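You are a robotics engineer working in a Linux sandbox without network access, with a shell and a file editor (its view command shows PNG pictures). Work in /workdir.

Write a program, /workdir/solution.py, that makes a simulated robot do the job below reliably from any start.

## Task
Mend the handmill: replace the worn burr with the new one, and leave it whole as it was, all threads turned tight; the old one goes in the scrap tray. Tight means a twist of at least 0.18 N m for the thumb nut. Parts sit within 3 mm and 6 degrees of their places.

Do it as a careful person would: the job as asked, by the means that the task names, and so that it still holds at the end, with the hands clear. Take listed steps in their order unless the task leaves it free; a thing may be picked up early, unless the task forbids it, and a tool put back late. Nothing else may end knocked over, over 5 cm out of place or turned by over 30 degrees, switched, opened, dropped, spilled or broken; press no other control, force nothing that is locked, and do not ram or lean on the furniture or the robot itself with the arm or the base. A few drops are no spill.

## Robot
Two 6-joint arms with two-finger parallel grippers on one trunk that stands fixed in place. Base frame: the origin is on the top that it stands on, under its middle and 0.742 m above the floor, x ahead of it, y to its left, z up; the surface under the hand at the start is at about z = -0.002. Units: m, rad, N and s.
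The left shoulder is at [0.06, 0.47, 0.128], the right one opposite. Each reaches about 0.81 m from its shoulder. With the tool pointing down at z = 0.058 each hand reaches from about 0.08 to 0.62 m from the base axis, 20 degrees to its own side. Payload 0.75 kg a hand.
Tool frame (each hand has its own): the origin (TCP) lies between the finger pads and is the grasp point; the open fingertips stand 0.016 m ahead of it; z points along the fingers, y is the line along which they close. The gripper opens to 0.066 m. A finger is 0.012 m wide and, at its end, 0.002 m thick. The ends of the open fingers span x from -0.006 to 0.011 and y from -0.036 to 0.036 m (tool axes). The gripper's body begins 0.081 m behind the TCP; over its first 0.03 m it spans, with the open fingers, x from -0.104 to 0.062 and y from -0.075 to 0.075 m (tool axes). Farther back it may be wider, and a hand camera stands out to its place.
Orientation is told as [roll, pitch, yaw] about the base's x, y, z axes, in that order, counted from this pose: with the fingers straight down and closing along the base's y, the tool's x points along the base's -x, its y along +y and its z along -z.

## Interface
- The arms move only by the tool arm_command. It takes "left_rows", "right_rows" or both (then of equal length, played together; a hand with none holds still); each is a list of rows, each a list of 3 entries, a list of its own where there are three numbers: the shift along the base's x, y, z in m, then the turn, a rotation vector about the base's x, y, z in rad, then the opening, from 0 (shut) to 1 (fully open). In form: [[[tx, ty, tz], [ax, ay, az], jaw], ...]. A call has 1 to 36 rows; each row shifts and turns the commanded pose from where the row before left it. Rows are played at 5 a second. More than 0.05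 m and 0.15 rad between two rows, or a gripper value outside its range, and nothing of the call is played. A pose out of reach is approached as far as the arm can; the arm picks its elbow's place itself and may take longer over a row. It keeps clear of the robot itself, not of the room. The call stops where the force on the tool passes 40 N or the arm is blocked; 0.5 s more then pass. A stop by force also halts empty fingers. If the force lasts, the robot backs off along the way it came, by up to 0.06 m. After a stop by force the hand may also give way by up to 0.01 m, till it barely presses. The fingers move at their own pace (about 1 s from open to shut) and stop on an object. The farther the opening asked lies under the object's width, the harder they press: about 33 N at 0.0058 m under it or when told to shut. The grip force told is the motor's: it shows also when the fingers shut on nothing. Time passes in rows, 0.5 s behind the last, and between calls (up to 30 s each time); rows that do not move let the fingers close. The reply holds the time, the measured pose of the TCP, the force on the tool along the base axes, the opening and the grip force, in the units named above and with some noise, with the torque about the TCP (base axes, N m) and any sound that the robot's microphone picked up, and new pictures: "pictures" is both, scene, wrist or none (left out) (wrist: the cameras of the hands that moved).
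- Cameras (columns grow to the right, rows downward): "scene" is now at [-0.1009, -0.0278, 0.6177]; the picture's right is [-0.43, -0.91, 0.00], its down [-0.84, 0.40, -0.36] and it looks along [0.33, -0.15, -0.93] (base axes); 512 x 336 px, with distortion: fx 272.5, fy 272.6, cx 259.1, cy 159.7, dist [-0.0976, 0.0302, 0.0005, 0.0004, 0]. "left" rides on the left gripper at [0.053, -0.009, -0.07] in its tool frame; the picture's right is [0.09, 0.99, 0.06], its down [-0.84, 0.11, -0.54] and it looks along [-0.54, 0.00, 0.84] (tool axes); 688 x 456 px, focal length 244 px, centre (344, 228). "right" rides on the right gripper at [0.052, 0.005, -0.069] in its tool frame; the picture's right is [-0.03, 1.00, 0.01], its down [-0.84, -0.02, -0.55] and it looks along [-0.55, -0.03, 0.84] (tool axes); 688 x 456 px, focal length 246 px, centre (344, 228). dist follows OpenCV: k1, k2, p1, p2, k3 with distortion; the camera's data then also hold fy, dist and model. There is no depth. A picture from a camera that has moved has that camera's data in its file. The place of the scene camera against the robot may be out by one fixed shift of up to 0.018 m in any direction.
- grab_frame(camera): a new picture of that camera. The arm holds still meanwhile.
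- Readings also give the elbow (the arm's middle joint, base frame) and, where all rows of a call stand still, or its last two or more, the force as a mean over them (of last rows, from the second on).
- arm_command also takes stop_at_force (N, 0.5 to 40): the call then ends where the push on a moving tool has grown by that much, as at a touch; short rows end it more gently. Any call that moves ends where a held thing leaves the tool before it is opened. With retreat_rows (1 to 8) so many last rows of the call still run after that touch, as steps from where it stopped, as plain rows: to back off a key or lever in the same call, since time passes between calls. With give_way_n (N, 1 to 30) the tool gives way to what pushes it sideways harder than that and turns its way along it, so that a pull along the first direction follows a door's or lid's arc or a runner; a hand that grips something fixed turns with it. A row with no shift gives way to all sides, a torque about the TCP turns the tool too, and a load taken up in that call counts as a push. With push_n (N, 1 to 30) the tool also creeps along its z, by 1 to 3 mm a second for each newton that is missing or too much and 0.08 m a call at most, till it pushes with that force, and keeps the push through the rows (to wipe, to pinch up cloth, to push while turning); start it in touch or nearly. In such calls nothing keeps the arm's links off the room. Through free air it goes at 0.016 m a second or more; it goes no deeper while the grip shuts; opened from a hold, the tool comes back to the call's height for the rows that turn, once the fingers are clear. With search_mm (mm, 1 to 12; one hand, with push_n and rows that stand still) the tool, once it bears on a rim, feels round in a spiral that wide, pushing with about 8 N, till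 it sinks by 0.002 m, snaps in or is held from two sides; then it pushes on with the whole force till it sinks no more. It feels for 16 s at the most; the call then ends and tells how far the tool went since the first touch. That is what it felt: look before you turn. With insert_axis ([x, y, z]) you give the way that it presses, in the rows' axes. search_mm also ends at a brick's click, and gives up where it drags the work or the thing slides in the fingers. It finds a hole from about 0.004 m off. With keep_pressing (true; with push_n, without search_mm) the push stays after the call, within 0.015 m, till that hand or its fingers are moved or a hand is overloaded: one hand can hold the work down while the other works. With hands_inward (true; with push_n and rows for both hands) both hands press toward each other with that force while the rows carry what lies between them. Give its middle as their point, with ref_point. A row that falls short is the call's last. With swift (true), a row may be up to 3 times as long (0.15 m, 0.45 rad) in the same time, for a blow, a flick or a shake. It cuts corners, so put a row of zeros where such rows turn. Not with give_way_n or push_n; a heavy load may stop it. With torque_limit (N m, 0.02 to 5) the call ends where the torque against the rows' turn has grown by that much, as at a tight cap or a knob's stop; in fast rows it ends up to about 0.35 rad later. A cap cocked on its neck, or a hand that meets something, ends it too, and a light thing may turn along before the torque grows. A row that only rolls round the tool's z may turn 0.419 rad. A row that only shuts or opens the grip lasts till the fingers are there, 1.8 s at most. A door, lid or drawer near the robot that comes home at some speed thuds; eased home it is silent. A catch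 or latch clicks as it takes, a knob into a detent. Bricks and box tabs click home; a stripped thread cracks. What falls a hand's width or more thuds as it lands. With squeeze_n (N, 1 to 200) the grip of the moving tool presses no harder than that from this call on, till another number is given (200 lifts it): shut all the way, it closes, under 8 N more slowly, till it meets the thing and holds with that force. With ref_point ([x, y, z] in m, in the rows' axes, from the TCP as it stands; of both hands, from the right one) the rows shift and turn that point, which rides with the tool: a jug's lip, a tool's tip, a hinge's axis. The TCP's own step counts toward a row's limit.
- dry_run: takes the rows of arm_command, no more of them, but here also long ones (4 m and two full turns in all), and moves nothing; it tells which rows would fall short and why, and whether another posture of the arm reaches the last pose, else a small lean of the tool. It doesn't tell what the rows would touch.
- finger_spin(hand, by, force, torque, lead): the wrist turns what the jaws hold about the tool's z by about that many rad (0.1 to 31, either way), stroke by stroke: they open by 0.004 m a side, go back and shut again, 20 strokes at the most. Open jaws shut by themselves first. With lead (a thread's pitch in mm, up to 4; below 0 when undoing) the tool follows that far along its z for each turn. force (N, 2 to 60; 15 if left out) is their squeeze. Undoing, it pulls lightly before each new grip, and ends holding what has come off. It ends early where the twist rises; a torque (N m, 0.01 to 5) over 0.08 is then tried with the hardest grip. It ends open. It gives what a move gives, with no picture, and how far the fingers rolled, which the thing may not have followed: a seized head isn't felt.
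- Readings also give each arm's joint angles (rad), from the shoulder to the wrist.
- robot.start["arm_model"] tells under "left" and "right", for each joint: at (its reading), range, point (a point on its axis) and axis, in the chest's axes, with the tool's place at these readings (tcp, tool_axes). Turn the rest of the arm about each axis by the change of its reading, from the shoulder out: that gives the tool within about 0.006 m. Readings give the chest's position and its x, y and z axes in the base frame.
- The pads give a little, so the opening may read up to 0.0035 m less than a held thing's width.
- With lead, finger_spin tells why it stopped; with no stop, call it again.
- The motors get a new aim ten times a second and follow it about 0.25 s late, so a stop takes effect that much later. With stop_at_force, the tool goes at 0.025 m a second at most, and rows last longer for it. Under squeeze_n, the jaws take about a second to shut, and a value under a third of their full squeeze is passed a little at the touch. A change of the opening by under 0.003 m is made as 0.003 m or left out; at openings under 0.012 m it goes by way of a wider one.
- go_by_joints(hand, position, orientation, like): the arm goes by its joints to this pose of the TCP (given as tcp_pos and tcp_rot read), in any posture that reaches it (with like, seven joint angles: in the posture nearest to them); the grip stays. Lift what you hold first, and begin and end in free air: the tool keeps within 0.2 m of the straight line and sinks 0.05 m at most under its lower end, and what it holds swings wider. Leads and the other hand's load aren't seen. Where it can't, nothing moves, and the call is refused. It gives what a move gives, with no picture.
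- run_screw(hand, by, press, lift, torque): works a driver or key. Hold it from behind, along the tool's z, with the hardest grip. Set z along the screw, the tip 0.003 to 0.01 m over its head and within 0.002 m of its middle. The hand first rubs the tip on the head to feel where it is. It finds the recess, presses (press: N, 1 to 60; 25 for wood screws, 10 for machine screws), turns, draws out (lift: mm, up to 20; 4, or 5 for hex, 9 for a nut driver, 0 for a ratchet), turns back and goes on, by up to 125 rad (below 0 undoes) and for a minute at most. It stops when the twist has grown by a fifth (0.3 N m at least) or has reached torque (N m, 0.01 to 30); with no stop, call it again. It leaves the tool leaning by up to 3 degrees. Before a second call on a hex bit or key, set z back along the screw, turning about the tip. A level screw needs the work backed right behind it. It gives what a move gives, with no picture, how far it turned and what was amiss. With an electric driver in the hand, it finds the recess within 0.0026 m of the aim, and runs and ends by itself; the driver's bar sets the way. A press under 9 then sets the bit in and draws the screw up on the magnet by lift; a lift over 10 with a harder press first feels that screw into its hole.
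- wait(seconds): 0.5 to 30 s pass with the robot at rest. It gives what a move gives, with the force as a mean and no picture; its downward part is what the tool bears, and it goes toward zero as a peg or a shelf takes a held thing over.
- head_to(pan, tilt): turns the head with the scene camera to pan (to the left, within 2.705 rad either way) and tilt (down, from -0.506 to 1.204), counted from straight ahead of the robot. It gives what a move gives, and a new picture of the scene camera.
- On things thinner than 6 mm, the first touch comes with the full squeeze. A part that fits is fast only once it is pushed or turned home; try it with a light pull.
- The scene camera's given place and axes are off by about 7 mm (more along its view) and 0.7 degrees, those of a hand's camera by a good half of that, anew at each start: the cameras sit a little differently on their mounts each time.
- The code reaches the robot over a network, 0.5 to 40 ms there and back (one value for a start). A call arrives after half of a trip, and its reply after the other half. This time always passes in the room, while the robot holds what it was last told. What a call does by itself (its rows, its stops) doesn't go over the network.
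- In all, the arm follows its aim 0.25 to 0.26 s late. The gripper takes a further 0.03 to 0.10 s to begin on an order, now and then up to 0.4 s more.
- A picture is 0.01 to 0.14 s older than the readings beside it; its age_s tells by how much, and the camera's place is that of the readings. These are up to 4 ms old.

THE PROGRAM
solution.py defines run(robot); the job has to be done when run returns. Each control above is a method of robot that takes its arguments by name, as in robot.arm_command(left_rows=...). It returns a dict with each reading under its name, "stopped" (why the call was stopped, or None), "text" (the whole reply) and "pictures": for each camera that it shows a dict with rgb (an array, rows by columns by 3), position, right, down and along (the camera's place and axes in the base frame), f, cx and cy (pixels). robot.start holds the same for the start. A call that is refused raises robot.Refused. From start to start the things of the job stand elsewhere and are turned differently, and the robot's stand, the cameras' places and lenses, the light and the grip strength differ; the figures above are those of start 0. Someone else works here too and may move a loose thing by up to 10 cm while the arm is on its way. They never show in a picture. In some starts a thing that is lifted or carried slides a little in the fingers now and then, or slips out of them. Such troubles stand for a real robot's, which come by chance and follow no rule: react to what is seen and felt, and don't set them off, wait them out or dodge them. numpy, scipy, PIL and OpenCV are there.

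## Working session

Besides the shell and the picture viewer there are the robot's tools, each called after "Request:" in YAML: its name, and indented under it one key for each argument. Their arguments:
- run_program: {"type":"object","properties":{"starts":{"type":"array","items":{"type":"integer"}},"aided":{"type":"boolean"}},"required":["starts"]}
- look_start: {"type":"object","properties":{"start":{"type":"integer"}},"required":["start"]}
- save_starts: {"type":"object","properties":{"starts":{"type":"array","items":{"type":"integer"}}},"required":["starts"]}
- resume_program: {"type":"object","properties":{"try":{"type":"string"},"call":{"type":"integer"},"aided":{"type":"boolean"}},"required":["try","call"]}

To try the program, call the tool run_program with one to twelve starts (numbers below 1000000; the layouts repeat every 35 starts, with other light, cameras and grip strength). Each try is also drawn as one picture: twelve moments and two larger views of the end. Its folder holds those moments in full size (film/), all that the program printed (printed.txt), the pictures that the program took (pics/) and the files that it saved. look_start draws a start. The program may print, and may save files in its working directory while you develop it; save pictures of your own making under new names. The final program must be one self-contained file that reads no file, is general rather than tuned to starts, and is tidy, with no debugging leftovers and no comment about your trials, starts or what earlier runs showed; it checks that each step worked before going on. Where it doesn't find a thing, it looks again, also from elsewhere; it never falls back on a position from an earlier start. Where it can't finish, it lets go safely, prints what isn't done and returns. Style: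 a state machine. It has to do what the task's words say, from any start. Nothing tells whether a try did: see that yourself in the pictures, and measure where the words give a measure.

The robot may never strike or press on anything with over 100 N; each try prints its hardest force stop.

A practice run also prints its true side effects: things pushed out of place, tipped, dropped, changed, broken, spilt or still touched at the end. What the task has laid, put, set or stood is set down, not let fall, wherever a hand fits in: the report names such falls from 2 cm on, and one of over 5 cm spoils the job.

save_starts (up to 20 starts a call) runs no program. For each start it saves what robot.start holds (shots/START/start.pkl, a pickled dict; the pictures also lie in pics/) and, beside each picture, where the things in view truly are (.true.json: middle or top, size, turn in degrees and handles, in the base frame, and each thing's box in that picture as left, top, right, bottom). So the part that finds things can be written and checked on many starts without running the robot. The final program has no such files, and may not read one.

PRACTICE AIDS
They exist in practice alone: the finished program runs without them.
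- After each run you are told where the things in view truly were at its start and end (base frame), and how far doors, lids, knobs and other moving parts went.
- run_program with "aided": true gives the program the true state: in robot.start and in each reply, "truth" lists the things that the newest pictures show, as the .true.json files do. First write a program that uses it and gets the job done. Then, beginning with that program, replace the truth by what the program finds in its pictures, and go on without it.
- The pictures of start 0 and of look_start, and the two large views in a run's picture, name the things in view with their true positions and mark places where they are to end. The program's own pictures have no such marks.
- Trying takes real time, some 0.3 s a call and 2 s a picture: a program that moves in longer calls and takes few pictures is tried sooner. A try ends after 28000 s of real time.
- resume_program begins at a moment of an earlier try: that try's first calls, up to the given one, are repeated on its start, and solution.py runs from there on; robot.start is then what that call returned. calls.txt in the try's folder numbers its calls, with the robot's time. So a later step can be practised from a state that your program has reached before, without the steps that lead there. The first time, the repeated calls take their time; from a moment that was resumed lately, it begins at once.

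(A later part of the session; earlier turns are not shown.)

```bash
cd /workdir && cat src/c_view.py
```

```text
# ---------------------------------------------------------------------------- seeing

Fit = namedtuple("Fit", "pose quality weight")
NO_FIT = Fit(None, 0.0, None)


def ranked(fits):
    return sorted(fits, key=lambda fit: -fit.quality)


def camera_pose(picture):
    axes = squared_up([picture["right"], picture["down"], picture["along"]])
    return frame(axes, picture["position"])


def variations(pose, pivot, *choices):
    """The pose moved by every combination of turns and shifts along the pivot's axes."""
    steps = np.array(list(product(*[np.atleast_1d(choice) for choice in choices])), float)
    moves = np.tile(np.eye(4), (len(steps), 1, 1))
    moves[:, :3, :3], moves[:, :3, 3] = Rotation.from_rotvec(steps[:, :3]).as_matrix(), steps[:, 3:]
    return pivot @ moves @ inverse(pivot) @ pose


class View:
    """A picture, the place of its camera, and the (body, pose) pairs that block its sight."""

    DIRECTIONS = 16

    def __init__(self, picture, pose, blockers=()):
        self.picture, self.pose, self.blockers = picture, pose, list(blockers)
        self.rgb = np.asarray(picture["rgb"], np.float32)
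        self.size = np.array(self.rgb.shape[1::-1])

    @cached_property
    def slopes(self):
        """Products of the colour gradients, in units of what stands out from the grain."""
        smooth = cv2.GaussianBlur(self.rgb, (0, 0), 0.9)
        gx, gy = cv2.Sobel(smooth, -1, 1, 0) / 8, cv2.Sobel(smooth, -1, 0, 1) / 8
        light = (cv2.GaussianBlur(smooth.mean(2), (0, 0), 4) + 30) / 130
        slopes = np.dstack([(gx * gx).sum(2), (gx * gy).sum(2), (gy * gy).sum(2)])
        slopes /= light[..., None] ** 2
        grain = np.percentile(slopes[..., 0] + slopes[..., 2], 35)
        return slopes / np.float32(1.5 + 3 * grain)

    @staticmethod
    def across(slopes, nx, ny):
        """How strong an edge is whose normal is (nx, ny)."""
        xx, xy, yy = np.moveaxis(slopes, -1, 0)
        return np.sqrt(np.maximum(5 * (xx * nx * nx + 2 * xy * nx * ny + yy * ny * ny) - 4 * (xx + yy), 0))

    @cached_property
    def edge_maps(self):
        maps = []
        for angle in np.arange(self.DIRECTIONS, dtype=np.float32) * np.pi / self.DIRECTIONS:
            strength = self.across(self.slopes, -np.sin(angle), np.cos(angle)) ** 2
            maps.append(np.pad(cv2.GaussianBlur(strength / (strength + 3), (0, 0), 1.0), 1))
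        return np.array(maps)

    def project(self, points):
        local = apply(inverse(self.pose), points)
        depth = np.maximum(local[..., 2], 1e-3)
        x, y = np.clip(local[..., 0] / depth, -9, 9), np.clip(local[..., 1] / depth, -9, 9)
        lens = self.picture
        if lens.get("dist") is not None:
            k1, k2, p1, p2, k3 = lens["dist"]
            rr = x * x + y * y
            gain = 1 + rr * (k1 + rr * (k2 + rr * k3))
            gain = np.where(rr < 3, gain, 1)
            x, y = (x * gain + 2 * p1 * x * y + p2 * (rr + 2 * x * x),
                    y * gain + 2 * p2 * x * y + p1 * (rr + 2 * y * y))
        return np.stack([x * lens["f"] + lens["cx"] - 0.5,
                         y * (lens.get("fy") or lens["f"]) + lens["cy"] - 0.5], -1)

    def shows(self, points):
        pixels = self.project(points)
        seen = np.all((pixels > 3) & (pixels < self.size - 4), axis=1)
        for body, pose in self.blockers:
            back = inverse(pose)
            seen &= ~body.hides(apply(back, points), apply(back, self.pose[:3, 3]))
        return seen

    def colours(self, points):
        u, v = np.moveaxis(np.clip(np.rint(self.project(points)), 0, self.size - 1).astype(int), -1, 0)
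        return self.rgb[v, u]

    def outline(self, body, pose):
        eye = apply(inverse(pose), self.pose[:3, 3])
        points, tangents = body.edges(eye)
        seen = np.flatnonzero(~body.hides(points, eye) & self.shows(apply(pose, points)))
        cells = self.project(apply(pose, points[seen])) // 2.5 @ [1, 1000]
        seen = seen[np.sort(np.unique(cells, return_index=True)[1])]
        return points[seen], tangents[seen]

    def scores(self, body, pose, poses, most=160):
        """How well the picture bears out the body at each of many poses near one pose."""
        points, tangents = self.outline(body, pose)
        if len(points) < 15:
            return np.zeros(len(poses))
        some = np.linspace(0, len(points) - 1, min(most, len(points))).astype(int)
        ends = np.array([points[some], points[some] + MM * tangents[some]])[:, None]
        scores = []
        for batch in np.array_split(poses, len(poses) // 1000 + 1):
            pixels, ahead = self.project(ends @ batch[:, :3, :3].transpose(0, 2, 1) + batch[:, None, :3, 3])
            dx, dy = np.moveaxis(ahead - pixels, -1, 0)
            direction = np.rint(np.arctan2(dy, dx) * self.DIRECTIONS / np.pi).astype(int) % self.DIRECTIONS
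            u, v = np.moveaxis(np.clip(pixels + 1.5, 0, self.size + 1).astype(int), -1, 0)
            scores.append(self.edge_maps[direction, v, u].sum(1) / (len(some) + 10))
        return np.concatenate(scores)

    def match(self, pixels, normals, radius):
        """Distance along each normal to the likeliest edge, and the trust in that edge."""
        steps = span(radius + 1, 0.5)
        places = (pixels[:, None] + steps[:, None] * normals[:, None]).astype(np.float32)
        strength = self.across(cv2.remap(self.slopes, places, None, cv2.INTER_CUBIC),
                               normals[:, :1], normals[:, 1:])
        before, at, after = strength[:, :-2], strength[:, 1:-1], strength[:, 2:]
        trust = ((at >= before) & (at > after) & (at > 1)) * at / (at + 3)
        best = np.arange(len(at)), np.argmax(trust * np.exp(-(steps[1:-1] / radius) ** 2), axis=1)
        bend = np.minimum(before[best] - 2 * at[best] + after[best], -1e-6)
        return steps[1:-1][best[1]] + np.clip((before[best] - after[best]) / bend, -1, 1) / 4, trust[best]

    def refine(self, body, pose, expected, pivot, spread, radii=(5, 4, 3, 2, 2, 1.5)):
        """Pulls the body's outline onto the picture's edges. It is taken to lie near the expected
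        pose: within spread, three turns and three shifts along the pivot's axes."""
        prior = 0.5 / np.square(spread)
        for radius in radii:
            points, tangents = self.outline(body, pose)
            if len(points) < 15:
                return NO_FIT
            places = apply(pose, points)
            pixels = self.project(places)
            normals = (self.project(apply(pose, points + 1e-5 * tangents)) - pixels) @ [[0, 1], [-1, 0]]
            normals /= norm(normals, axis=1, keepdims=True) + 1e-12
            distance, trust = self.match(pixels, normals, radius)
            motions = [np.cross(axis, places - pivot[:3, 3]) for axis in pivot[:3, :3].T] + list(pivot[:3, :3].T)
            slope = np.array([((self.project(places + 1e-5 * motion) - pixels) * normals).sum(1) / 1e-5
                              for motion in motions])
            astray = offset(inverse(pivot) @ pose @ inverse(expected) @ pivot, np.eye(4))
            left = distance
            for _ in range(5):
                weighted = slope * trust / (1 + (left / (0.5 * radius)) ** 2) ** 2
                weight = weighted @ slope.T
                step = np.linalg.solve(weight + np.diag(prior), weighted @ distance - prior * astray)
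                left = distance - step @ slope
            pose = pivot @ moved(np.eye(4), step) @ inverse(pivot) @ pose
        borne_out = np.minimum(2 * trust, 1) * (abs(left) < 1)
        return Fit(pose, borne_out.sum() / (len(points) + 10), weight)

    def fit(self, body, expected, pivot, spread, poses, tries=3):
        """Refines the expected pose and the likeliest of many others, and returns the best."""
        scores = self.scores(body, expected, poses)
        return ranked(self.refine(body, pose, expected, pivot, spread)
                      for pose in [expected, *poses[np.argsort(-scores)[:tries * tries:tries]]])[0]

    def best(self, body, pose, *choices):
        poses = variations(pose, pose, *choices)
        scores = self.scores(body, pose, poses)
        return Fit(poses[scores.argmax()], scores.max(), None)

    def search(self, body, middle, half, ways, cell=0.06):
        """Fits, best first, of a body that stands anywhere in a level field round a middle."""
        core = Body([(piece, at) for piece, at in body.pieces if isinstance(piece, Turned) and not at[0]],
                    body.unit)
        step = max(1.2 * norm(middle - self.pose[:3, 3]) / self.picture["f"], 1.3 * MM)
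        around, near = span(cell / 2 + step, step), span(step, step)
        places = [self.best(core, shift(*middle + [x, y, 0]), 0, 0, 0, around, around, 0)
                  for x, y in product(span(half[0], cell), span(half[1], cell))]
        fits = []
        for place in ranked(places)[:8]:
            pose = ranked(self.best(body, place.pose @ turn(z=yaw), 0, 0, span(0.4, 0.05), near, near, near)
                          for yaw in np.arange(0, 6.28 / ways, np.pi / 4))[0].pose
            fits.append(self.refine(body, pose, pose, pose, [0.015, 0.015, 0.1, 0.01, 0.01, 3 * step]))
        return ranked(fits)


class TableMap:
    """The top of the table as a view shows it, cell by cell."""

    CELL = 0.004

    def __init__(self, view, level):
        x, y = np.meshgrid(np.arange(-0.08, 0.56, self.CELL), span(0.52, self.CELL), indexing="ij")
        self.points = np.dstack([x, y, 0 * x + level])
        self.seen = view.shows(self.points.reshape(-1, 3)).reshape(x.shape)
        red, green, blue = np.moveaxis(np.log(cv2.medianBlur(view.colours(self.points), 3) + 8), -1, 0)
        self.redness = red - green
        self.tint = np.dstack([red - green, 0.5 * (blue - green), 0.15 * (red + green)])

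    def ring(self, inner, outer):
        radius = np.hypot(*np.meshgrid(*[span(outer, self.CELL)] * 2))
        return np.uint8((radius >= inner) & (radius <= outer))

    def near(self, pose, radius):
        return norm(self.points[..., :2] - pose[:2, 3], axis=2) < radius

    def without_specks(self, cells, radius):
        return cv2.morphologyEx(np.uint8(cells), cv2.MORPH_OPEN, self.ring(0, radius)) > 0

    def depth(self, cells):
        """How far each of the cells lies from their border."""
        return self.CELL * cv2.distanceTransform(np.uint8(cells), cv2.DIST_L2, 5)

    @cached_property
    def bare(self):
        """The cells of the large stretches that have the table's own, even colour."""
        x, y, _ = np.moveaxis(self.points, -1, 0)
        middle = self.seen & (abs(x - 0.17) < 0.17) & (abs(y) < 0.33)
        alike = norm(self.tint - np.median(self.tint[middle], axis=0), axis=2) < 0.2
        even = norm(cv2.morphologyEx(self.tint, cv2.MORPH_GRADIENT, np.ones((3, 3))), axis=2) < 0.075
        plain = self.without_specks(self.seen & alike & even, 0.006)
        count, labels = cv2.connectedComponents(np.uint8(plain))
        sizes = np.bincount(labels[middle & plain], minlength=count)
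        return sizes[labels] > 0.1 * sizes.max()

    def mean(self, values, mask):
        """The mean of the seen values under a mask round each cell, and the share that is seen."""
        total, share = (cv2.filter2D(np.float32(cells), -1, mask / mask.sum(), borderType=cv2.BORDER_CONSTANT)
                        for cells in (values * self.seen, self.seen))
        return total / (share + 1e-3), share

    def tray(self):
        """The pose of the red tray, x along its longer side, or None."""
        (inside, share), (around, _) = (self.mean(self.redness, self.ring(*radii)) for radii in ((0, 0.042), (0.08, 0.1)))
        contrast = (inside - np.maximum(around, np.median(self.redness[self.seen]))) * (share > 0.3)
        contrast[self.points[..., 0] < -0.03] = 0
        x, y = np.meshgrid(*[span(0.08, self.CELL)] * 2, indexing="ij")
        while contrast.max() > 0.15:
            peak = np.unravel_index(contrast.argmax(), contrast.shape)
            near = self.near(shift(*self.points[peak]), 0.11)
            red = self.without_specks(near & self.seen & (self.redness > inside[peak] - contrast[peak] / 2), 0.005)
            fits = []
            for yaw in span(np.pi / 2, 0.1):
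                mask = (abs(x * np.cos(yaw) + y * np.sin(yaw)) < 0.058) & (abs(y * np.cos(yaw) - x * np.sin(yaw)) < 0.048)
                votes = np.multiply(*self.mean(2.0 * red - 1, mask)) * mask.sum() / max(red.sum(), 0.4 * mask.sum())
                middle = self.points[votes > votes.max() - 0.02].mean(0)
                fits.append(Fit(shift(*middle[:2]) @ turn(z=yaw), votes.max(), None))
            if ranked(fits)[0].quality > 0.7:
                return ranked(fits)[0].pose
            contrast[near] = 0
        return None
```

```bash
cd /workdir && cat src/d_arm.py
```

```text
# ---------------------------------------------------------------------------- the arms

class Link:
    """The robot, and its newest readings."""

    def __init__(self, robot):
        self.robot, self.readings = robot, robot.start

    def call(self, control, **arguments):
        try:
            reply = getattr(self.robot, control)(**arguments)
        except self.robot.Refused as refusal:
            raise Trouble(f"the robot refused {control}: {refusal}") from refusal
        if "left_tcp_pos" in reply:
            self.readings = reply
        return reply

    def picture(self, camera):
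        return self.call("grab_frame", camera=camera)["pictures"][camera]


class Chain:
    """The six joints of an arm."""

    JOINTS = [0, 1, 3, 4, 5, 6]

    def __init__(self, start, side):
        model = start["arm_model"][side]
        chest = frame(squared_up(start["chest axes"]), start["chest position"])
        self.at, self.limits, points, axes = (np.array(model[key], float)[self.JOINTS]
                                              for key in ("at", "range", "point", "axis"))
        self.points = apply(chest, points)
        self.axes = axes / norm(axes, axis=1, keepdims=True) @ chest[:3, :3].T
        self.tool = chest @ frame(squared_up(model["tool_axes"]), model["tcp"])
        self.limits += [0.07, -0.07]
        self.limits[2, 0], self.limits[3], self.limits[4, 0] = 0.45, (-1.6, 1.6), 0.25

    def forward(self, q):
        """The tool's pose, and how it turns and shifts with each joint."""
        pose, axes, points = np.eye(4), [], []
        for axis, point, angle in zip(self.axes, self.points, q - self.at):
            axes.append(pose[:3, :3] @ axis)
            points.append(apply(pose, point))
            swing = cv2.Rodrigues(axis * angle)[0]
            pose = pose @ frame(swing, point - swing @ point)
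        pose = pose @ self.tool
        return pose, np.hstack([axes, np.cross(axes, pose[:3, 3] - points)]).T

    def bearing(self, point):
        return np.arctan2(point[1] - self.points[0, 1], point[0] - self.points[0, 0])

    def solve(self, pose, near=None):
        """Joint angles that give the pose, whatever their limits, or None."""
        if near is None:
            bearing = self.bearing(apply(pose, [0, 0, -0.2]))
            roll, sense = wrap(bearing - np.arctan2(-pose[0, 1], pose[1, 1])), self.axes[0, 2]
            near = [sense * bearing, 0.2, 1.6, 0, 1.2, sense * roll]
        q = np.array(near, float)
        for _ in range(25):
            reached, slopes = self.forward(q)
            miss = offset(pose, reached)
            if norm(miss) < 2e-5:
                return q
            step = np.linalg.solve(slopes.T @ slopes + 1e-6 * np.eye(6), slopes.T @ miss)
            q += step / max(1, 2 * abs(step).max())
        return None

    def allows(self, q):
        return q is not None and bool(np.all((q > self.limits[:, 0]) & (q < self.limits[:, 1])))

    def error_modes(self, q):
        """Ways in which the tool may lie off its reading: stand, joint zeros and sag."""
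        pose, slopes = self.forward(q)
        lever = pose[:3, 3] - self.points[1]
        return np.hstack([0.005 * np.hstack([np.eye(3), np.cross(np.eye(3), lever)]).T,
                          0.003 * np.eye(6)[:, 3:], 0.03 * slopes, 0.03 * slopes[:, 1:5] * slopes[5, 1:5]])


Stance = namedtuple("Stance", "side load q modes")
Sighting = namedtuple("Sighting", "stance reading mount eye noise")


class Calibration:
    """The mill's pose and size and the errors of the arms' readings, learnt together from
    every sighting of the mill by Gaussian process regression."""

    MILL_SPREAD = np.array([0.03, 0.03, 0.03, 0.15, 0.05])
    LOCAL_SPREAD = np.array([0.003] * 3 + [0.0007] * 3)

    def __init__(self):
        self.start_at(frame())

    def start_at(self, mill):
        self.mill, self.unit = mill, MM
        self.sightings, self.weights, self.change = [], [], np.zeros(5)

    def likeness(self, a, b):
        if a.side != b.side:
            return np.zeros((6, 6))
        near = np.exp(-2 * norm(a.q - b.q) ** 2) * (1 if a.load is b.load else 0.3)
        return a.modes @ b.modes.T + np.diag(near * self.LOCAL_SPREAD ** 2)

    def error(self, stance):
        return sum((self.likeness(stance, seen.stance) @ weight
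                    for seen, weight in zip(self.sightings, self.weights)), np.zeros(6))

    def add(self, arm, eye, weight):
        """Takes in that the arm's camera was found at a pose in the mill's frame."""
        noise = np.linalg.inv(weight / 2 + np.eye(6)) + np.diag([0.001 ** 2] * 3 + [0.0002 ** 2] * 3)
        self.sightings = self.sightings[:40] + self.sightings[40:][-40:]
        self.sightings.append(Sighting(arm.stance(arm.joints()), arm.reading(), arm.camera,
                                       frame(eye[:3, :3], eye[:3, 3] / self.unit), noise))
        joint = np.block([[self.likeness(a.stance, b.stance) + (a is b) * a.noise
                           for b in self.sightings] for a in self.sightings])
        for _ in range(2):
            errors, levers = map(np.concatenate, zip(*map(self.shown_error, self.sightings)))
            spread = levers * self.MILL_SPREAD
            weights = np.linalg.solve(joint + spread @ spread.T, errors - levers @ self.change)
            change = -self.MILL_SPREAD * (spread.T @ weights)
            x, y, z, yaw, growth = change - self.change
            self.mill, self.unit = moved(self.mill, np.array([0, 0, yaw, x, y, z])), self.unit * np.exp(growth)
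            self.weights, self.change = weights.reshape(-1, 6), change

    def shown_error(self, seen):
        """The error of the reading that a sighting shows, and how it hangs on the mill's
        place, heading and size."""
        eye = self.mill @ frame(seen.eye[:3, :3], seen.eye[:3, 3] * self.unit)
        tool = eye @ inverse(seen.mount)
        return offset(tool, seen.reading), np.c_[
            np.eye(6)[:, 3:], np.r_[0, 0, 1, np.cross([0, 0, 1], (tool - self.mill)[:3, 3])],
            np.r_[0, 0, 0, (eye - self.mill)[:3, 3]]]


class Arm:
    """One arm. Its joints are soft and stick, so each is aimed a little beyond its goal: by the
    friction's play in the way it has to go, and by a bias that is learnt from where it ends."""

    FULL_GAP = 0.066
    PLAY = np.array([0.004, 0.009, 0.004, 0.0015, 0.0015, 0.002])

    def __init__(self, link, side, calibration):
        self.link, self.side, self.calibration = link, side, calibration
        self.chain = Chain(link.robot.start, side)
        self.aim = self.reading()
        self.bias = np.array([0, -0.008, -0.01, 0, 0.004, 0])
        self.jaw = 1.0
        self.load = None
        self.camera = None
        self.place_camera(link.robot.start["pictures"][side])

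    def tells(self, what):
        return np.array(self.link.readings[f"{self.side}_{what}"], float)

    def reading(self):
        return frame(Rotation.from_euler("xyz", self.tells("tcp_rot")).as_matrix() @ DOWN,
                     self.tells("tcp_pos"))

    def gap(self):
        return float(self.tells("finger_gap"))

    def twist(self):
        """The torque with which the tool turns what it holds about its z."""
        return -self.tells("moment") @ self.reading()[:3, 2]

    def borne(self):
        """Whether the tool is pushed up by more than the joints' friction could feign."""
        return self.tells("ft_force")[2] > 12

    def joints(self):
        told = self.tells("joint angles")[Chain.JOINTS]
        fine = self.chain.solve(self.reading(), told)
        return told if fine is None else fine

    def stance(self, q):
        return Stance(self.side, self.load, q, self.chain.error_modes(q))

    def pose(self):
        """Where the tool truly is."""
        return moved(self.reading(), self.calibration.error(self.stance(self.joints())))

    def posture(self, pose, near=None):
        """Joint readings at which the tool truly is at the pose, or None."""
        q = self.chain.solve(pose) if near is None else near
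        for _ in range(3):
            if q is not None:
                q = self.chain.solve(moved(pose, -self.calibration.error(self.stance(q))), q)
        return q if self.chain.allows(q) else None

    def place_camera(self, picture):
        """Finds the camera's pose on the tool from the open fingers in its picture."""
        view = View(picture, inverse(self.reading()) @ camera_pose(picture))
        aside = span(0.009, MM)
        poses = variations(frame(), view.pose, 0, 0, 0, aside, aside, span(0.01, 2 * MM))
        fit = view.fit(Body(placed(FingerEdges(self.FULL_GAP))), frame(), view.pose,
                       [0.009] * 3 + [0.005] * 3, poses)
        if fit.quality > 0.6:
            self.camera = inverse(fit.pose) @ view.pose

    def send(self, poses, swing=0.148, **options):
        """Plays tool poses as rows that turn by swing at most. True if a stop that was asked for ended them."""
        aims = []
        for start, end in zip([self.aim] + poses, poses):
            whole = offset(end, start)
            count = int(max(norm(whole[:3]) / swing, norm(whole[3:]) / 0.04)) + 1
            aims += [moved(start, whole * (row + 1) / count) for row in range(count)]
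        for first in range(0, len(aims), 36):
            batch = aims[first:first + 36]
            steps = [offset(end, start) for start, end in zip([self.aim] + batch, batch)]
            rows = [[step[3:].tolist(), step[:3].tolist(), float(self.jaw)] for step in steps]
            reply = self.link.call("arm_command", **{f"{self.side}_rows": rows}, **options)
            why = reply["stopped"] or ("out of reach" if "out of reach" in reply["text"] else "")
            self.aim = self.reading() if why else batch[-1]
            if self.load and ("left the tool" in why or self.gap() < 0.1 * MM * self.load.width):
                raise Slipped(f"the {self.load.name} slipped out of the fingers")
            if why and "asked" not in why:
                raise Trouble(f"the {self.side} arm was held up: {why}")
            if why:
                return True
        return False

    def drive(self, path, learn=True):
        """Leads the joints along a path."""
        ways = np.clip((path[-1] - self.joints()) / 0.0015, -1, 1)
        aims = np.array(path) + self.bias + self.PLAY * ways
        self.send([self.chain.forward(q)[0] for q in aims])
        if learn and not self.borne():
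            miss = np.clip(path[-1] - self.joints(), -0.03, 0.03)
            self.bias = np.clip(self.bias + miss * np.clip(abs(miss) / 0.01, 0.3, 0.8), -0.07, 0.07)

    def glide(self, goal, step=0.006, learn=True):
        """Moves the tool in a straight line, by about step m a row."""
        start, q = self.reading(), self.joints()
        last = self.posture(goal, q)
        if last is None:
            raise Trouble(f"the {self.side} arm cannot reach there")
        whole = offset(self.chain.forward(last)[0], start)
        count = int(max(norm(whole[3:]) / step, norm(whole[:3]) / 0.06)) + 2
        path = [self.chain.solve(moved(start, whole * share), q + share * (last - q))
                for share in np.arange(1, count + 1) / count]
        self.drive([q for q in path if q is not None], learn)

    def settle(self, goal, within=1.2 * MM, height=1.7 * MM):
        """Glides until the tool, or the foot of what it holds, is that near to its goal."""
        point = self.load.pose if self.load else frame()
        for _ in range(7):
            self.glide(goal)
            miss = offset(goal @ point, self.pose() @ point)
            if self.borne() or norm(miss[3:] / [within, within, height]) < 1 and norm(miss[:3]) < 0.015:
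                return

    def touch_down(self, start, reach=0.035):
        """Lowers the tool in small steps from a pose until something holds it back, and eases off."""
        self.settle(start, height=2.5 * MM)
        for depth in np.arange(0.005, reach, 0.0025):
            self.glide(shift(z=-depth) @ start, 0.003, learn=False)
            if self.borne() or self.pose()[2, 3] > start[2, 3] - depth + 0.005:
                return self.glide(self.pose(), learn=False)
        raise Trouble(f"the {self.side} hand feels nothing under it")

    def wiggle(self, goal):
        """Presses the load toward a goal of the tool, circling and twisting less and less."""
        foot, q = goal @ self.load.pose, self.joints()
        path = [self.posture(moved(foot, share * np.array([0, 0, 0.06 * np.sin(0.7 * row), 0.004 * np.cos(row),
                                                           0.004 * np.sin(row), 0])) @ inverse(self.load.pose), q)
                for row, share in enumerate(np.linspace(1, 0, 20))]
        self.drive([q for q in path if q is not None], learn=False)

    def open(self, gap=FULL_GAP):
        self.jaw, self.load = min(gap / self.FULL_GAP, 1.0), None
        self.send([self.aim] * 2)

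    def shut(self):
        self.jaw = 0.0
        self.send([self.aim] * 2)

    def roll(self, angle):
        self.send([self.aim @ turn(z=angle / 2), self.aim @ turn(z=angle)], swing=0.405)

    def screw(self, axis, angle, rise=0.0, step=0.145, **options):
        """Turns the tool about the z of a pose, and rises along it."""
        axis = inverse(self.pose()) @ axis
        shares = np.linspace(0, 1, int(abs(angle) / step) + 2)[1:]
        return self.send([self.aim @ axis @ shift(z=rise * share) @ turn(z=angle * share) @ inverse(axis)
                          for share in shares], **options)
```

```bash
cd /workdir && cat src/e_bench.py
```

```text
# ---------------------------------------------------------------------------- the bench

Column = namedtuple("Column", "x y radius top")
POLE = Column(0, 0, 0.026, 0.7)
SHOULDERS = np.array([[0.06, 0.47], [0.06, -0.47]])
HEAD_POSES = ((0.0, 1.12), (-0.6, 1.15), (0.6, 1.15))
SURE = 0.5


class Bench:
    """What is known of the things on the table, and the looks that keep it up to date."""

    def __init__(self, robot):
        self.link, self.calibration = Link(robot), Calibration()
        self.arms = {side: Arm(self.link, side, self.calibration) for side in ("left", "right")}
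        self.parts = make_parts()
        self.nut, self.crank, self.hopper, self.runner, self.worn, self.new = self.parts
        self.tray = None
        self.bystanders = []
        self.scene_error = frame()

    @property
    def unit(self):
        return self.calibration.unit

    @property
    def level(self):
        return self.calibration.mill[2, 3]

    def on_spindle(self, height):
        return self.calibration.mill @ shift(z=height * self.unit)

    def holder(self, part):
        if part.place == ON_MILL:
            return self.on_spindle(part.seat)
        return self.arms[part.side].pose() if part.place == IN_HAND else frame()

    def pose(self, part):
        return self.holder(part) @ part.pose

    def note(self, part, place, pose):
        part.place = place
        part.pose = inverse(self.holder(part)) @ pose

    def body(self, part):
        return Body(part.pieces, self.unit)

    def mill_body(self, parts=()):
        return Body(MILL_BASE + [(piece, at + [0, 0, part.seat]) for part in parts for piece, at in part.pieces],
                    self.unit)

    def others(self, *parts):
        return [part for part in self.parts if part.place != LOST and part not in parts]

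    def solids(self, *without, mill=True):
        """All that may block a camera's sight, as (body, pose) pairs."""
        return ([(self.body(part), self.pose(part)) for part in self.others(*without)]
                + [(fingers(arm.gap()), arm.pose()) for arm in self.arms.values()]
                + [(self.mill_body(), self.calibration.mill)] * mill)

    def footprint(self, part, pose):
        """An upright part as columns."""
        return [Column(*apply(pose, [x, 0, 0])[:2], radius, pose[2, 3] + top)
                for x, radius, top in np.array(part.bulk) * self.unit]

    def columns(self, *without):
        """All that a hand has to keep clear of, but for the robot's pole."""
        def column(pose, x, y, radius, top):
            x, y, top = apply(pose, np.array([x, y, top]) * self.unit)
            return Column(x, y, radius * self.unit, top)

        mill = self.calibration.mill
        found = [Column(0, 0, 0.058, 0.07), *(Column(x, y, 0.07, 0.2) for x, y in SHOULDERS),
                 column(mill, 0, 0, 4, SPINDLE_TOP), column(mill, 0, 0, 58, 65), column(mill, 0, 0, 72, 9)]
        for x, y in product((1, -1), repeat=2):
            found += [column(mill, 40 * x, 40 * y, 25, 64), column(mill, 55 * x, 48 * y, 26, 9)]
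        for part in self.others(*without):
            found += self.footprint(part, self.pose(part)) if part.place != IN_HAND else []
        if self.tray is not None:
            found += [Column(*apply(self.tray, [0.029 * i, 0.024 * j, 0])[:2], 0.002, self.level + 0.022)
                      for i, j in product(range(-2, 3), repeat=2) if 2 in (abs(i), abs(j))]
        return np.array(found + self.bystanders)

    # The scene camera

    def scene(self, head=HEAD_POSES[0]):
        picture = self.link.call("head_to", pan=head[0], tilt=head[1])["pictures"]["scene"]
        return View(picture, self.scene_error @ camera_pose(picture))

    def spot_mill(self):
        """Finds the mill roughly, and returns the view that shows it."""
        for head in HEAD_POSES:
            view = self.scene(head)
            fit = view.search(self.mill_body(self.others()), np.array([0.22, 0, 0]), (0.2, 0.36), 1)[0]
            if fit.quality > 0.38:
                self.calibration.start_at(upright(fit.pose))
                return view
        raise Trouble("the mill is not to be seen")

    def map_table(self, view, spotted):
        """Sets the scene camera right by the mill, and notes the tray and what else stands there."""
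        body, mill = self.mill_body(self.others()), self.calibration.mill
        rough = shift(*spotted[:3, 3]) @ turn(z=heading(mill))
        sight = (rough - view.pose)[:3, 3]
        poses = np.concatenate([variations(shift(*sight * share) @ rough, view.pose, 0, 0, 0, *[span(0.006, 0.002)] * 2, 0)
                                for share in span(0.12, 0.01)])
        seen = view.fit(body, rough, rough, [0.015] * 3 + [0.03] * 3, poses).pose
        error = shift(*(mill - seen)[:3, 3])
        self.scene_error, view.pose, view.blockers = error @ self.scene_error, error @ view.pose, self.solids()
        table = TableMap(view, self.level + 0.01)
        self.tray = table.tray()
        strange = table.seen & ~table.bare & ~table.near(mill, 0.115)
        if self.tray is not None:
            strange &= ~table.near(self.tray, 0.09)
        depths = table.depth(table.without_specks(strange, 0.036))
        self.bystanders = []
        for (x, y, _), depth in zip(table.points[::4, ::4].reshape(-1, 3), depths[::4, ::4].flat):
            if 0 < depth < 0.1:
                flat = x < 0.06 or norm(SHOULDERS - [x, y], axis=1).min() < 0.19
                self.bystanders.append(Column(x, y, 0.004, self.level + (0.02 if flat else 0.15 + 1.4 * depth)))

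    def candidates(self, part, view, middle, half):
        """Fits of a part that may stand anywhere in a field on the table, best first."""
        view.blockers = self.solids(part)
        fits = view.search(self.body(part), np.array([*middle, self.level]), half, part.ways)
        return [fit for fit in fits if fit.quality > 0.35 and self.could_be(part, view, fit.pose)]

    def could_be(self, part, view, pose):
        """No other part is known to be at that pose, and of the burrs only the worn one is rusty."""
        red, green, _ = np.median(view.colours(apply(pose, ring(19, 12)[:, :3] * self.unit)), axis=0)
        return (all(apart(pose, self.pose(other)) > 0.025 for other in self.others(part))
                and (part.pieces is not BURR or (red > 1.35 * green) == (part is self.worn)))

    # The cameras on the hands

    def hand_view(self, arm):
        picture = self.link.picture(arm.side)
        if arm.camera is None:
            arm.place_camera(picture)
        if arm.camera is None:
            raise Trouble(f"the {arm.side} camera does not show its fingers")
        return View(picture, arm.pose() @ arm.camera)

    def sight_mill(self, arm, view, near):
        """Corrects the arm's readings, if the view shows the mill near that pose."""
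        landmarks = [part for part in self.parts if part.landmark]
        view.blockers = self.solids(*landmarks, mill=False)
        poses = variations(near, view.pose, 0, 0, 0, *[span(0.005, 0.00125)] * 3)
        fit = view.fit(self.mill_body(landmarks), near, shift(*arm.pose()[:3, 3]), [0.015] * 3 + [0.003] * 3, poses)
        if fit.quality > SURE:
            self.calibration.add(arm, inverse(fit.pose) @ view.pose, fit.weight)
            view.pose = arm.pose() @ arm.camera
        return fit.quality > SURE

    def first_look(self, arm):
        """Seeks the whole mill widely: first its hopper, then the rest about that."""
        view = self.hand_view(arm)
        view.blockers = self.solids(*self.parts, mill=False)
        near, aside = self.pose(self.hopper), span(0.045, 0.002)
        hopper = view.fit(self.body(self.hopper), near, near, [0.04] * 3 + [0.03] * 3,
                          variations(near, view.pose, 0, 0, 0, aside, aside, span(0.045, 0.005)), tries=5)
        if hopper.pose is None:
            return False
        rim, tilts = upright(hopper.pose @ shift(z=self.hopper.height * self.unit)), span(0.12, 0.015)
        fits = []
        for quarter in range(4):
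            near = rim @ turn(z=quarter * np.pi / 2) @ shift(z=-(self.hopper.seat + self.hopper.height) * self.unit)
            fits.append(view.fit(self.mill_body(self.others()), near, rim, [0.1] * 3 + [0.01] * 3,
                                 variations(near, rim, tilts, tilts, span(0.18, 0.03), 0, 0, 0)))
        seen = ranked(fits)[0].pose
        if not self.calibration.sightings:
            quarters = round(heading(inverse(self.calibration.mill) @ seen) / (np.pi / 2))
            self.calibration.start_at(self.calibration.mill @ turn(z=quarters * np.pi / 2))
        return abs(heading(inverse(self.calibration.mill) @ seen)) < 0.5 and self.sight_mill(arm, view, seen)

    def find_on_spindle(self, part, view):
        """Seeks a part on or just over its seat, turned any way. True if it is there."""
        view.blockers = self.solids(part)
        body, seat = self.body(part), self.on_spindle(part.seat)
        poses = ranked(view.best(body, seat @ turn(z=yaw) @ turn(y=droop), 0, 0, span(0.2, 0.02), 0, 0, span(0.013, MM))
                       for yaw in span(np.pi / part.ways + 0.2, 0.4) for droop in (0, 0.05, 0.1))
        fit = ranked(view.refine(body, pose, pose, seat, [0.03, 0.03, 0.1, 0.0003, 0.0003, 0.003])
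                     for pose, _, _ in poses[:4])[0]
        if fit.quality > SURE:
            self.note(part, ON_MILL, fit.pose)
        return fit.quality > SURE

    def measure(self, part, view, reach=0.005):
        """Brings a part's pose up to date. True if the view shows it within that reach."""
        view.blockers = self.solids(part)
        near, shifts, tilts = self.pose(part), span(reach, 0.00125), span(30 * reach, 0.03)
        if part.place == IN_HAND:
            pivot = self.holder(part) @ shift(0.003, 0, 0.01) @ turn(y=part.tilt)
            spread = [0.015, 0.06, 0.06, 0.003, 0.0007, 0.003]
            poses = variations(near, pivot, 0, tilts, 0, shifts, 0, shifts)
        else:
            loose = part is self.crank and part.place == ON_MILL
            pivot = near = upright(near)
            aside = 0.0002 if part is self.nut and part.place == ON_MILL else 0.005
            spread = [0.015, 0.1 if loose else 0.015, 0.1, aside, aside, 0.003]
            poses = variations(near, pivot, 0, tilts if loose else 0, span(0.04, 0.04), shifts, shifts, shifts)
        fit = view.fit(self.body(part), near, pivot, spread, poses)
        if fit.quality > 0.45:
            self.note(part, part.place, fit.pose)
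        return fit.quality > 0.45


# ---------------------------------------------------------------------------- planning

def hand_balls(gap=Arm.FULL_GAP):
    """The hand as balls: x, y, z in the tool's frame, and radius."""
    paired = np.array([[0.004, gap / 2, 0.008, 0.005], [0.002, gap / 2 + 0.011, -0.03, 0.014],
                       [0, 0.055, -0.09, 0.025]])
    return np.vstack([paired, paired * [1, -1, 1, 1], [0.058, 0, -0.085, 0.028], [-0.078, 0, -0.118, 0.028],
                      [0, 0, -0.14, 0.045], [0, 0, -0.2, 0.045]])


def clearances(tool, balls, columns):
    """How far each ball that rides on the tool is from the nearest of some upright columns."""
    middles = apply(tool, balls[:, :3])[:, None]
    x, y, radius, top = np.array(columns).T
    aside, above = np.hypot(middles[..., 0] - x, middles[..., 1] - y) - radius, middles[..., 2] - top
    distance = np.where(np.minimum(aside, above) > 0, np.hypot(aside, above), np.maximum(aside, above))
    return distance.min(1) - balls[:, 3]


def circle(count):
    return [turn(z=2 * np.pi * index / count) for index in range(count)]


def vantage(target, tilt, distance):
    """The tool pose from which the camera, facing along the target's x, sees it below the fingers."""
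    seen_at = np.array([0.052, 0, -0.07]) + distance * np.array([-0.4, 0, 0.92])
    return target @ turn(y=-tilt) @ frame(DOWN) @ shift(*-seen_at)


class Pilot:
    """Chooses poses that suit an arm, and takes it there clear of everything."""

    def __init__(self, bench, arm):
        self.bench, self.arm, self.chain = bench, arm, arm.chain

    def strain(self, tool, columns, lift=0.04, gap=Arm.FULL_GAP):
        """How awkward a tool pose is from which the arm must also rise; infinite if impossible."""
        balls = hand_balls(gap)
        room = np.minimum(clearances(tool, balls, columns), clearances(tool, balls, [POLE]) - 0.018)
        q = self.chain.solve(tool) if room.min() > 0 else None
        if not self.chain.allows(q) or not self.chain.allows(self.chain.solve(shift(z=lift) @ tool, q)):
            return np.inf
        folded = 0.16 - norm((apply(tool, [0, 0, -0.2]) - self.chain.points[0])[:2])
        slack = np.minimum(q - self.chain.limits[:, 0], self.chain.limits[:, 1] - q).min()
        return norm([q[3] / 0.7, q[5] / 2.5, *np.maximum(0.03 - room, 0) / 0.012, max(folded, 0) / 0.025,
                     max(0.2 - slack, 0) / 0.05]) ** 2

    def easiest(self, *choices):
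        """The easiest tool pose of several lists, of which the earlier are preferred."""
        columns = self.bench.columns()
        strain, tool = min(((self.strain(tool, columns, 0.02) + 3 * rank, tool)
                            for rank, tools in enumerate(choices) for tool in tools), key=lambda pair: pair[0])
        if strain == np.inf:
            raise Trouble(f"the {self.arm.side} hand has no room there")
        return tool

    def face_mill(self, swing, tilt, distance):
        """Goes to look at the mill, from about that far round as seen from the shoulder."""
        middle = shift(*self.bench.on_spindle(140)[:3, 3])
        bearing = self.chain.bearing(middle[:3, 3])
        self.travel(self.easiest(*([vantage(middle @ turn(z=bearing + swing + side * aside), tilt + more, distance)
                                    for side in (1, -1) for more in (0, aside / 2)] for aside in (0, 0.3, 0.6, 0.9))))

    def face_table(self, x, y):
        """Goes to look down at a place on the table."""
        target = shift(x, y, self.bench.level + 0.01)
        self.travel(self.easiest(*([vantage(target @ way, 0.1, distance) for way in circle(12)]
                                   for distance in (0.2, 0.25, 0.32))))

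    def grip(self, part, side):
        """The tool's pose, in the part's frame, to grip it from one side."""
        return (side @ shift(*np.array(part.tips) * self.bench.unit) @ turn(y=-part.tilt) @ frame(DOWN)
                @ shift(-0.0035, 0, -0.0154))

    def seating(self, part, grip, columns):
        """The strain of putting the part on the mill with a grip, and the best way round for it."""
        seat, lift = self.bench.on_spindle(part.seat), (SPINDLE_TOP + 25 - part.seat) * self.bench.unit
        ways = circle(part.ways)
        strains = [self.strain(seat @ way @ grip, columns, lift, part.opening) + (index > 0 and part is not self.bench.new)
                   for index, way in enumerate(ways)]
        return min(strains), ways[np.argmin(strains)]

    def plan_grip(self, part):
        """A grip that suits the part both where it is and on the mill."""
        columns, pose = self.bench.columns(part), upright(self.bench.pose(part))
        lift = (SPINDLE_TOP + 25 - part.seat) * self.bench.unit if part.place == ON_MILL else 0.04
        grips = [self.grip(part, side) for side in circle(part.grips)]
        strains = [self.strain(pose @ grip, columns, lift, part.opening) for grip in grips]
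        strains = [strain if strain == np.inf else strain + 2 * self.seating(part, grip, columns)[0]
                   for strain, grip in zip(strains, grips)]
        if min(strains) == np.inf:
            raise Trouble(f"there is no way to grip the {part.name}")
        return grips[np.argmin(strains)]

    def plan_parking(self, part, table):
        """A pose on the bare table for the part in the hand that leaves room for the larger ones to come."""
        points, depths = table.points[::2, ::2], table.depth(table.bare)[::2, ::2]
        depths = np.minimum(depths, points[..., 0] + 0.025)
        for later in self.bench.hopper, self.bench.crank:
            if later.place == ON_MILL and later.side == part.side:
                pose = self.best_place(later, self.grip(later, frame()), points, depths)
                for x, y, radius, _ in self.bench.footprint(later, pose):
                    depths = np.minimum(depths, norm(points[..., :2] - [x, y], axis=2) - radius)
        return self.best_place(part, inverse(part.pose), points, depths)

    def best_place(self, part, grip, points, depths):
        """The best pose for a part on a grid of points, each so far from all that is in the way."""
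        def misfit(margin):
            return np.where(margin < 0.01, np.inf, np.maximum((0.032 - margin) / 0.008, (margin - 0.032) / 0.04) ** 2)

        bench, shoulder = self.bench, self.chain.points[0, :2]
        columns, mill, places = bench.columns(), bench.calibration.mill, points[..., :2]
        costs = (norm(places - (mill[:2, 3] + shoulder) / 2, axis=2) / 0.2) ** 2
        costs[(norm(places - shoulder, axis=2) > 0.47) | (abs(places[..., 1]) > 0.37)] = np.inf
        if part is bench.runner:
            for pose in mill, bench.tray, bench.pose(bench.new), frame():
                costs += (np.maximum(0.19 - norm(places - pose[:2, 3], axis=2), 0) / 0.025) ** 2
        hopes = costs + misfit(np.minimum(depths - bench.footprint(part, frame())[0].radius, 0.032))
        best, least = None, 60
        for index in zip(*np.unravel_index(np.argsort(hopes, axis=None), hopes.shape)):
            for way in circle(18) if hopes[index] < least - 0.5 else ():
                pose = shift(*points[index]) @ way
                margin = min(depths[abs(places[:, 0, 0] - x).argmin(), abs(places[0, :, 1] - y).argmin()] - radius
                             for x, y, radius, _ in bench.footprint(part, pose))
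                cost = costs[index] + misfit(margin)
                if cost < least:
                    cost += self.strain(pose @ grip, columns, 0.1, part.opening)
                if cost < least:
                    best, least = pose, cost
        if best is None:
            raise Trouble(f"there is no room to set the {part.name} down")
        return best

    def sweep(self, start, end, balls):
        """An eased path between two postures that swings out round the robot's pole."""
        whole = np.array([self.chain.forward(q)[1] @ (end - start) for q in np.linspace(start, end, 5)])
        count = int(max(norm(whole[:, 3:], axis=1).max() / 0.02, norm(whole[:, :3], axis=1).max() / 0.075)) + 3
        path = start + np.sin(np.linspace(0, np.pi / 2, count))[:, None] ** 2 * (end - start)

        def room(q):
            return clearances(self.chain.forward(q)[0], balls, [POLE]).min()

        least = min(0.045, room(start), room(end)) - MM
        for q in path:
            while room(q) < least:
                q[0] -= 0.005
        return path

    def balls(self):
        part = self.arm.load
        if part is None:
            return hand_balls(self.arm.gap())
        points = apply(part.pose, self.bench.body(part).edges(np.array([0.1, 0, -1]))[0][::7])
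        return np.vstack([hand_balls(self.arm.gap()), np.c_[points, np.zeros(len(points))]])

    def travel(self, goal):
        """Goes up as far as needed, across, and down to the goal."""
        arm, columns, balls = self.arm, self.bench.columns(), self.balls()
        ends, postures = (arm.pose(), goal), (arm.joints(), arm.posture(goal))
        best, most = None, 0.002
        for height in np.arange(min(end[2, 3] for end in ends), 0.4, 0.015):
            raised = [shift(z=max(height - end[2, 3], 0)) @ end for end in ends]
            postures = [arm.posture(high, q) if height > end[2, 3] else q
                        for end, high, q in zip(ends, raised, postures)]
            if postures[0] is None or postures[1] is None:
                break
            path = self.sweep(*postures, balls)
            errors = np.linspace(*[arm.calibration.error(arm.stance(q)) for q in postures], len(path))
            room = min(clearances(moved(self.chain.forward(q)[0], error), balls, columns).min()
                       for q, error in zip(path, errors))
            if room > most + MM:
                best, most = (raised, path), room
            if room > 0.025:
                break
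        if best is None:
            raise Trouble(f"the {arm.side} arm finds no clear way")
        raised, path = best
        if raised[0][2, 3] > ends[0][2, 3]:
            arm.glide(raised[0], 0.015)
        arm.drive(path)
        if raised[1][2, 3] > goal[2, 3]:
            arm.glide(goal, 0.015)

    def rest(self):
        """Draws the hand up beside its shoulder, out of the other's way and the camera's."""
        x, y, _ = self.chain.points[0]
        goal = shift(x, y, 0.35) @ turn(z=-0.5 * np.sign(y)) @ shift(x=0.19) @ frame(DOWN)
        if norm(offset(goal, self.arm.pose())[3:]) > 0.04:
            self.travel(goal)
```

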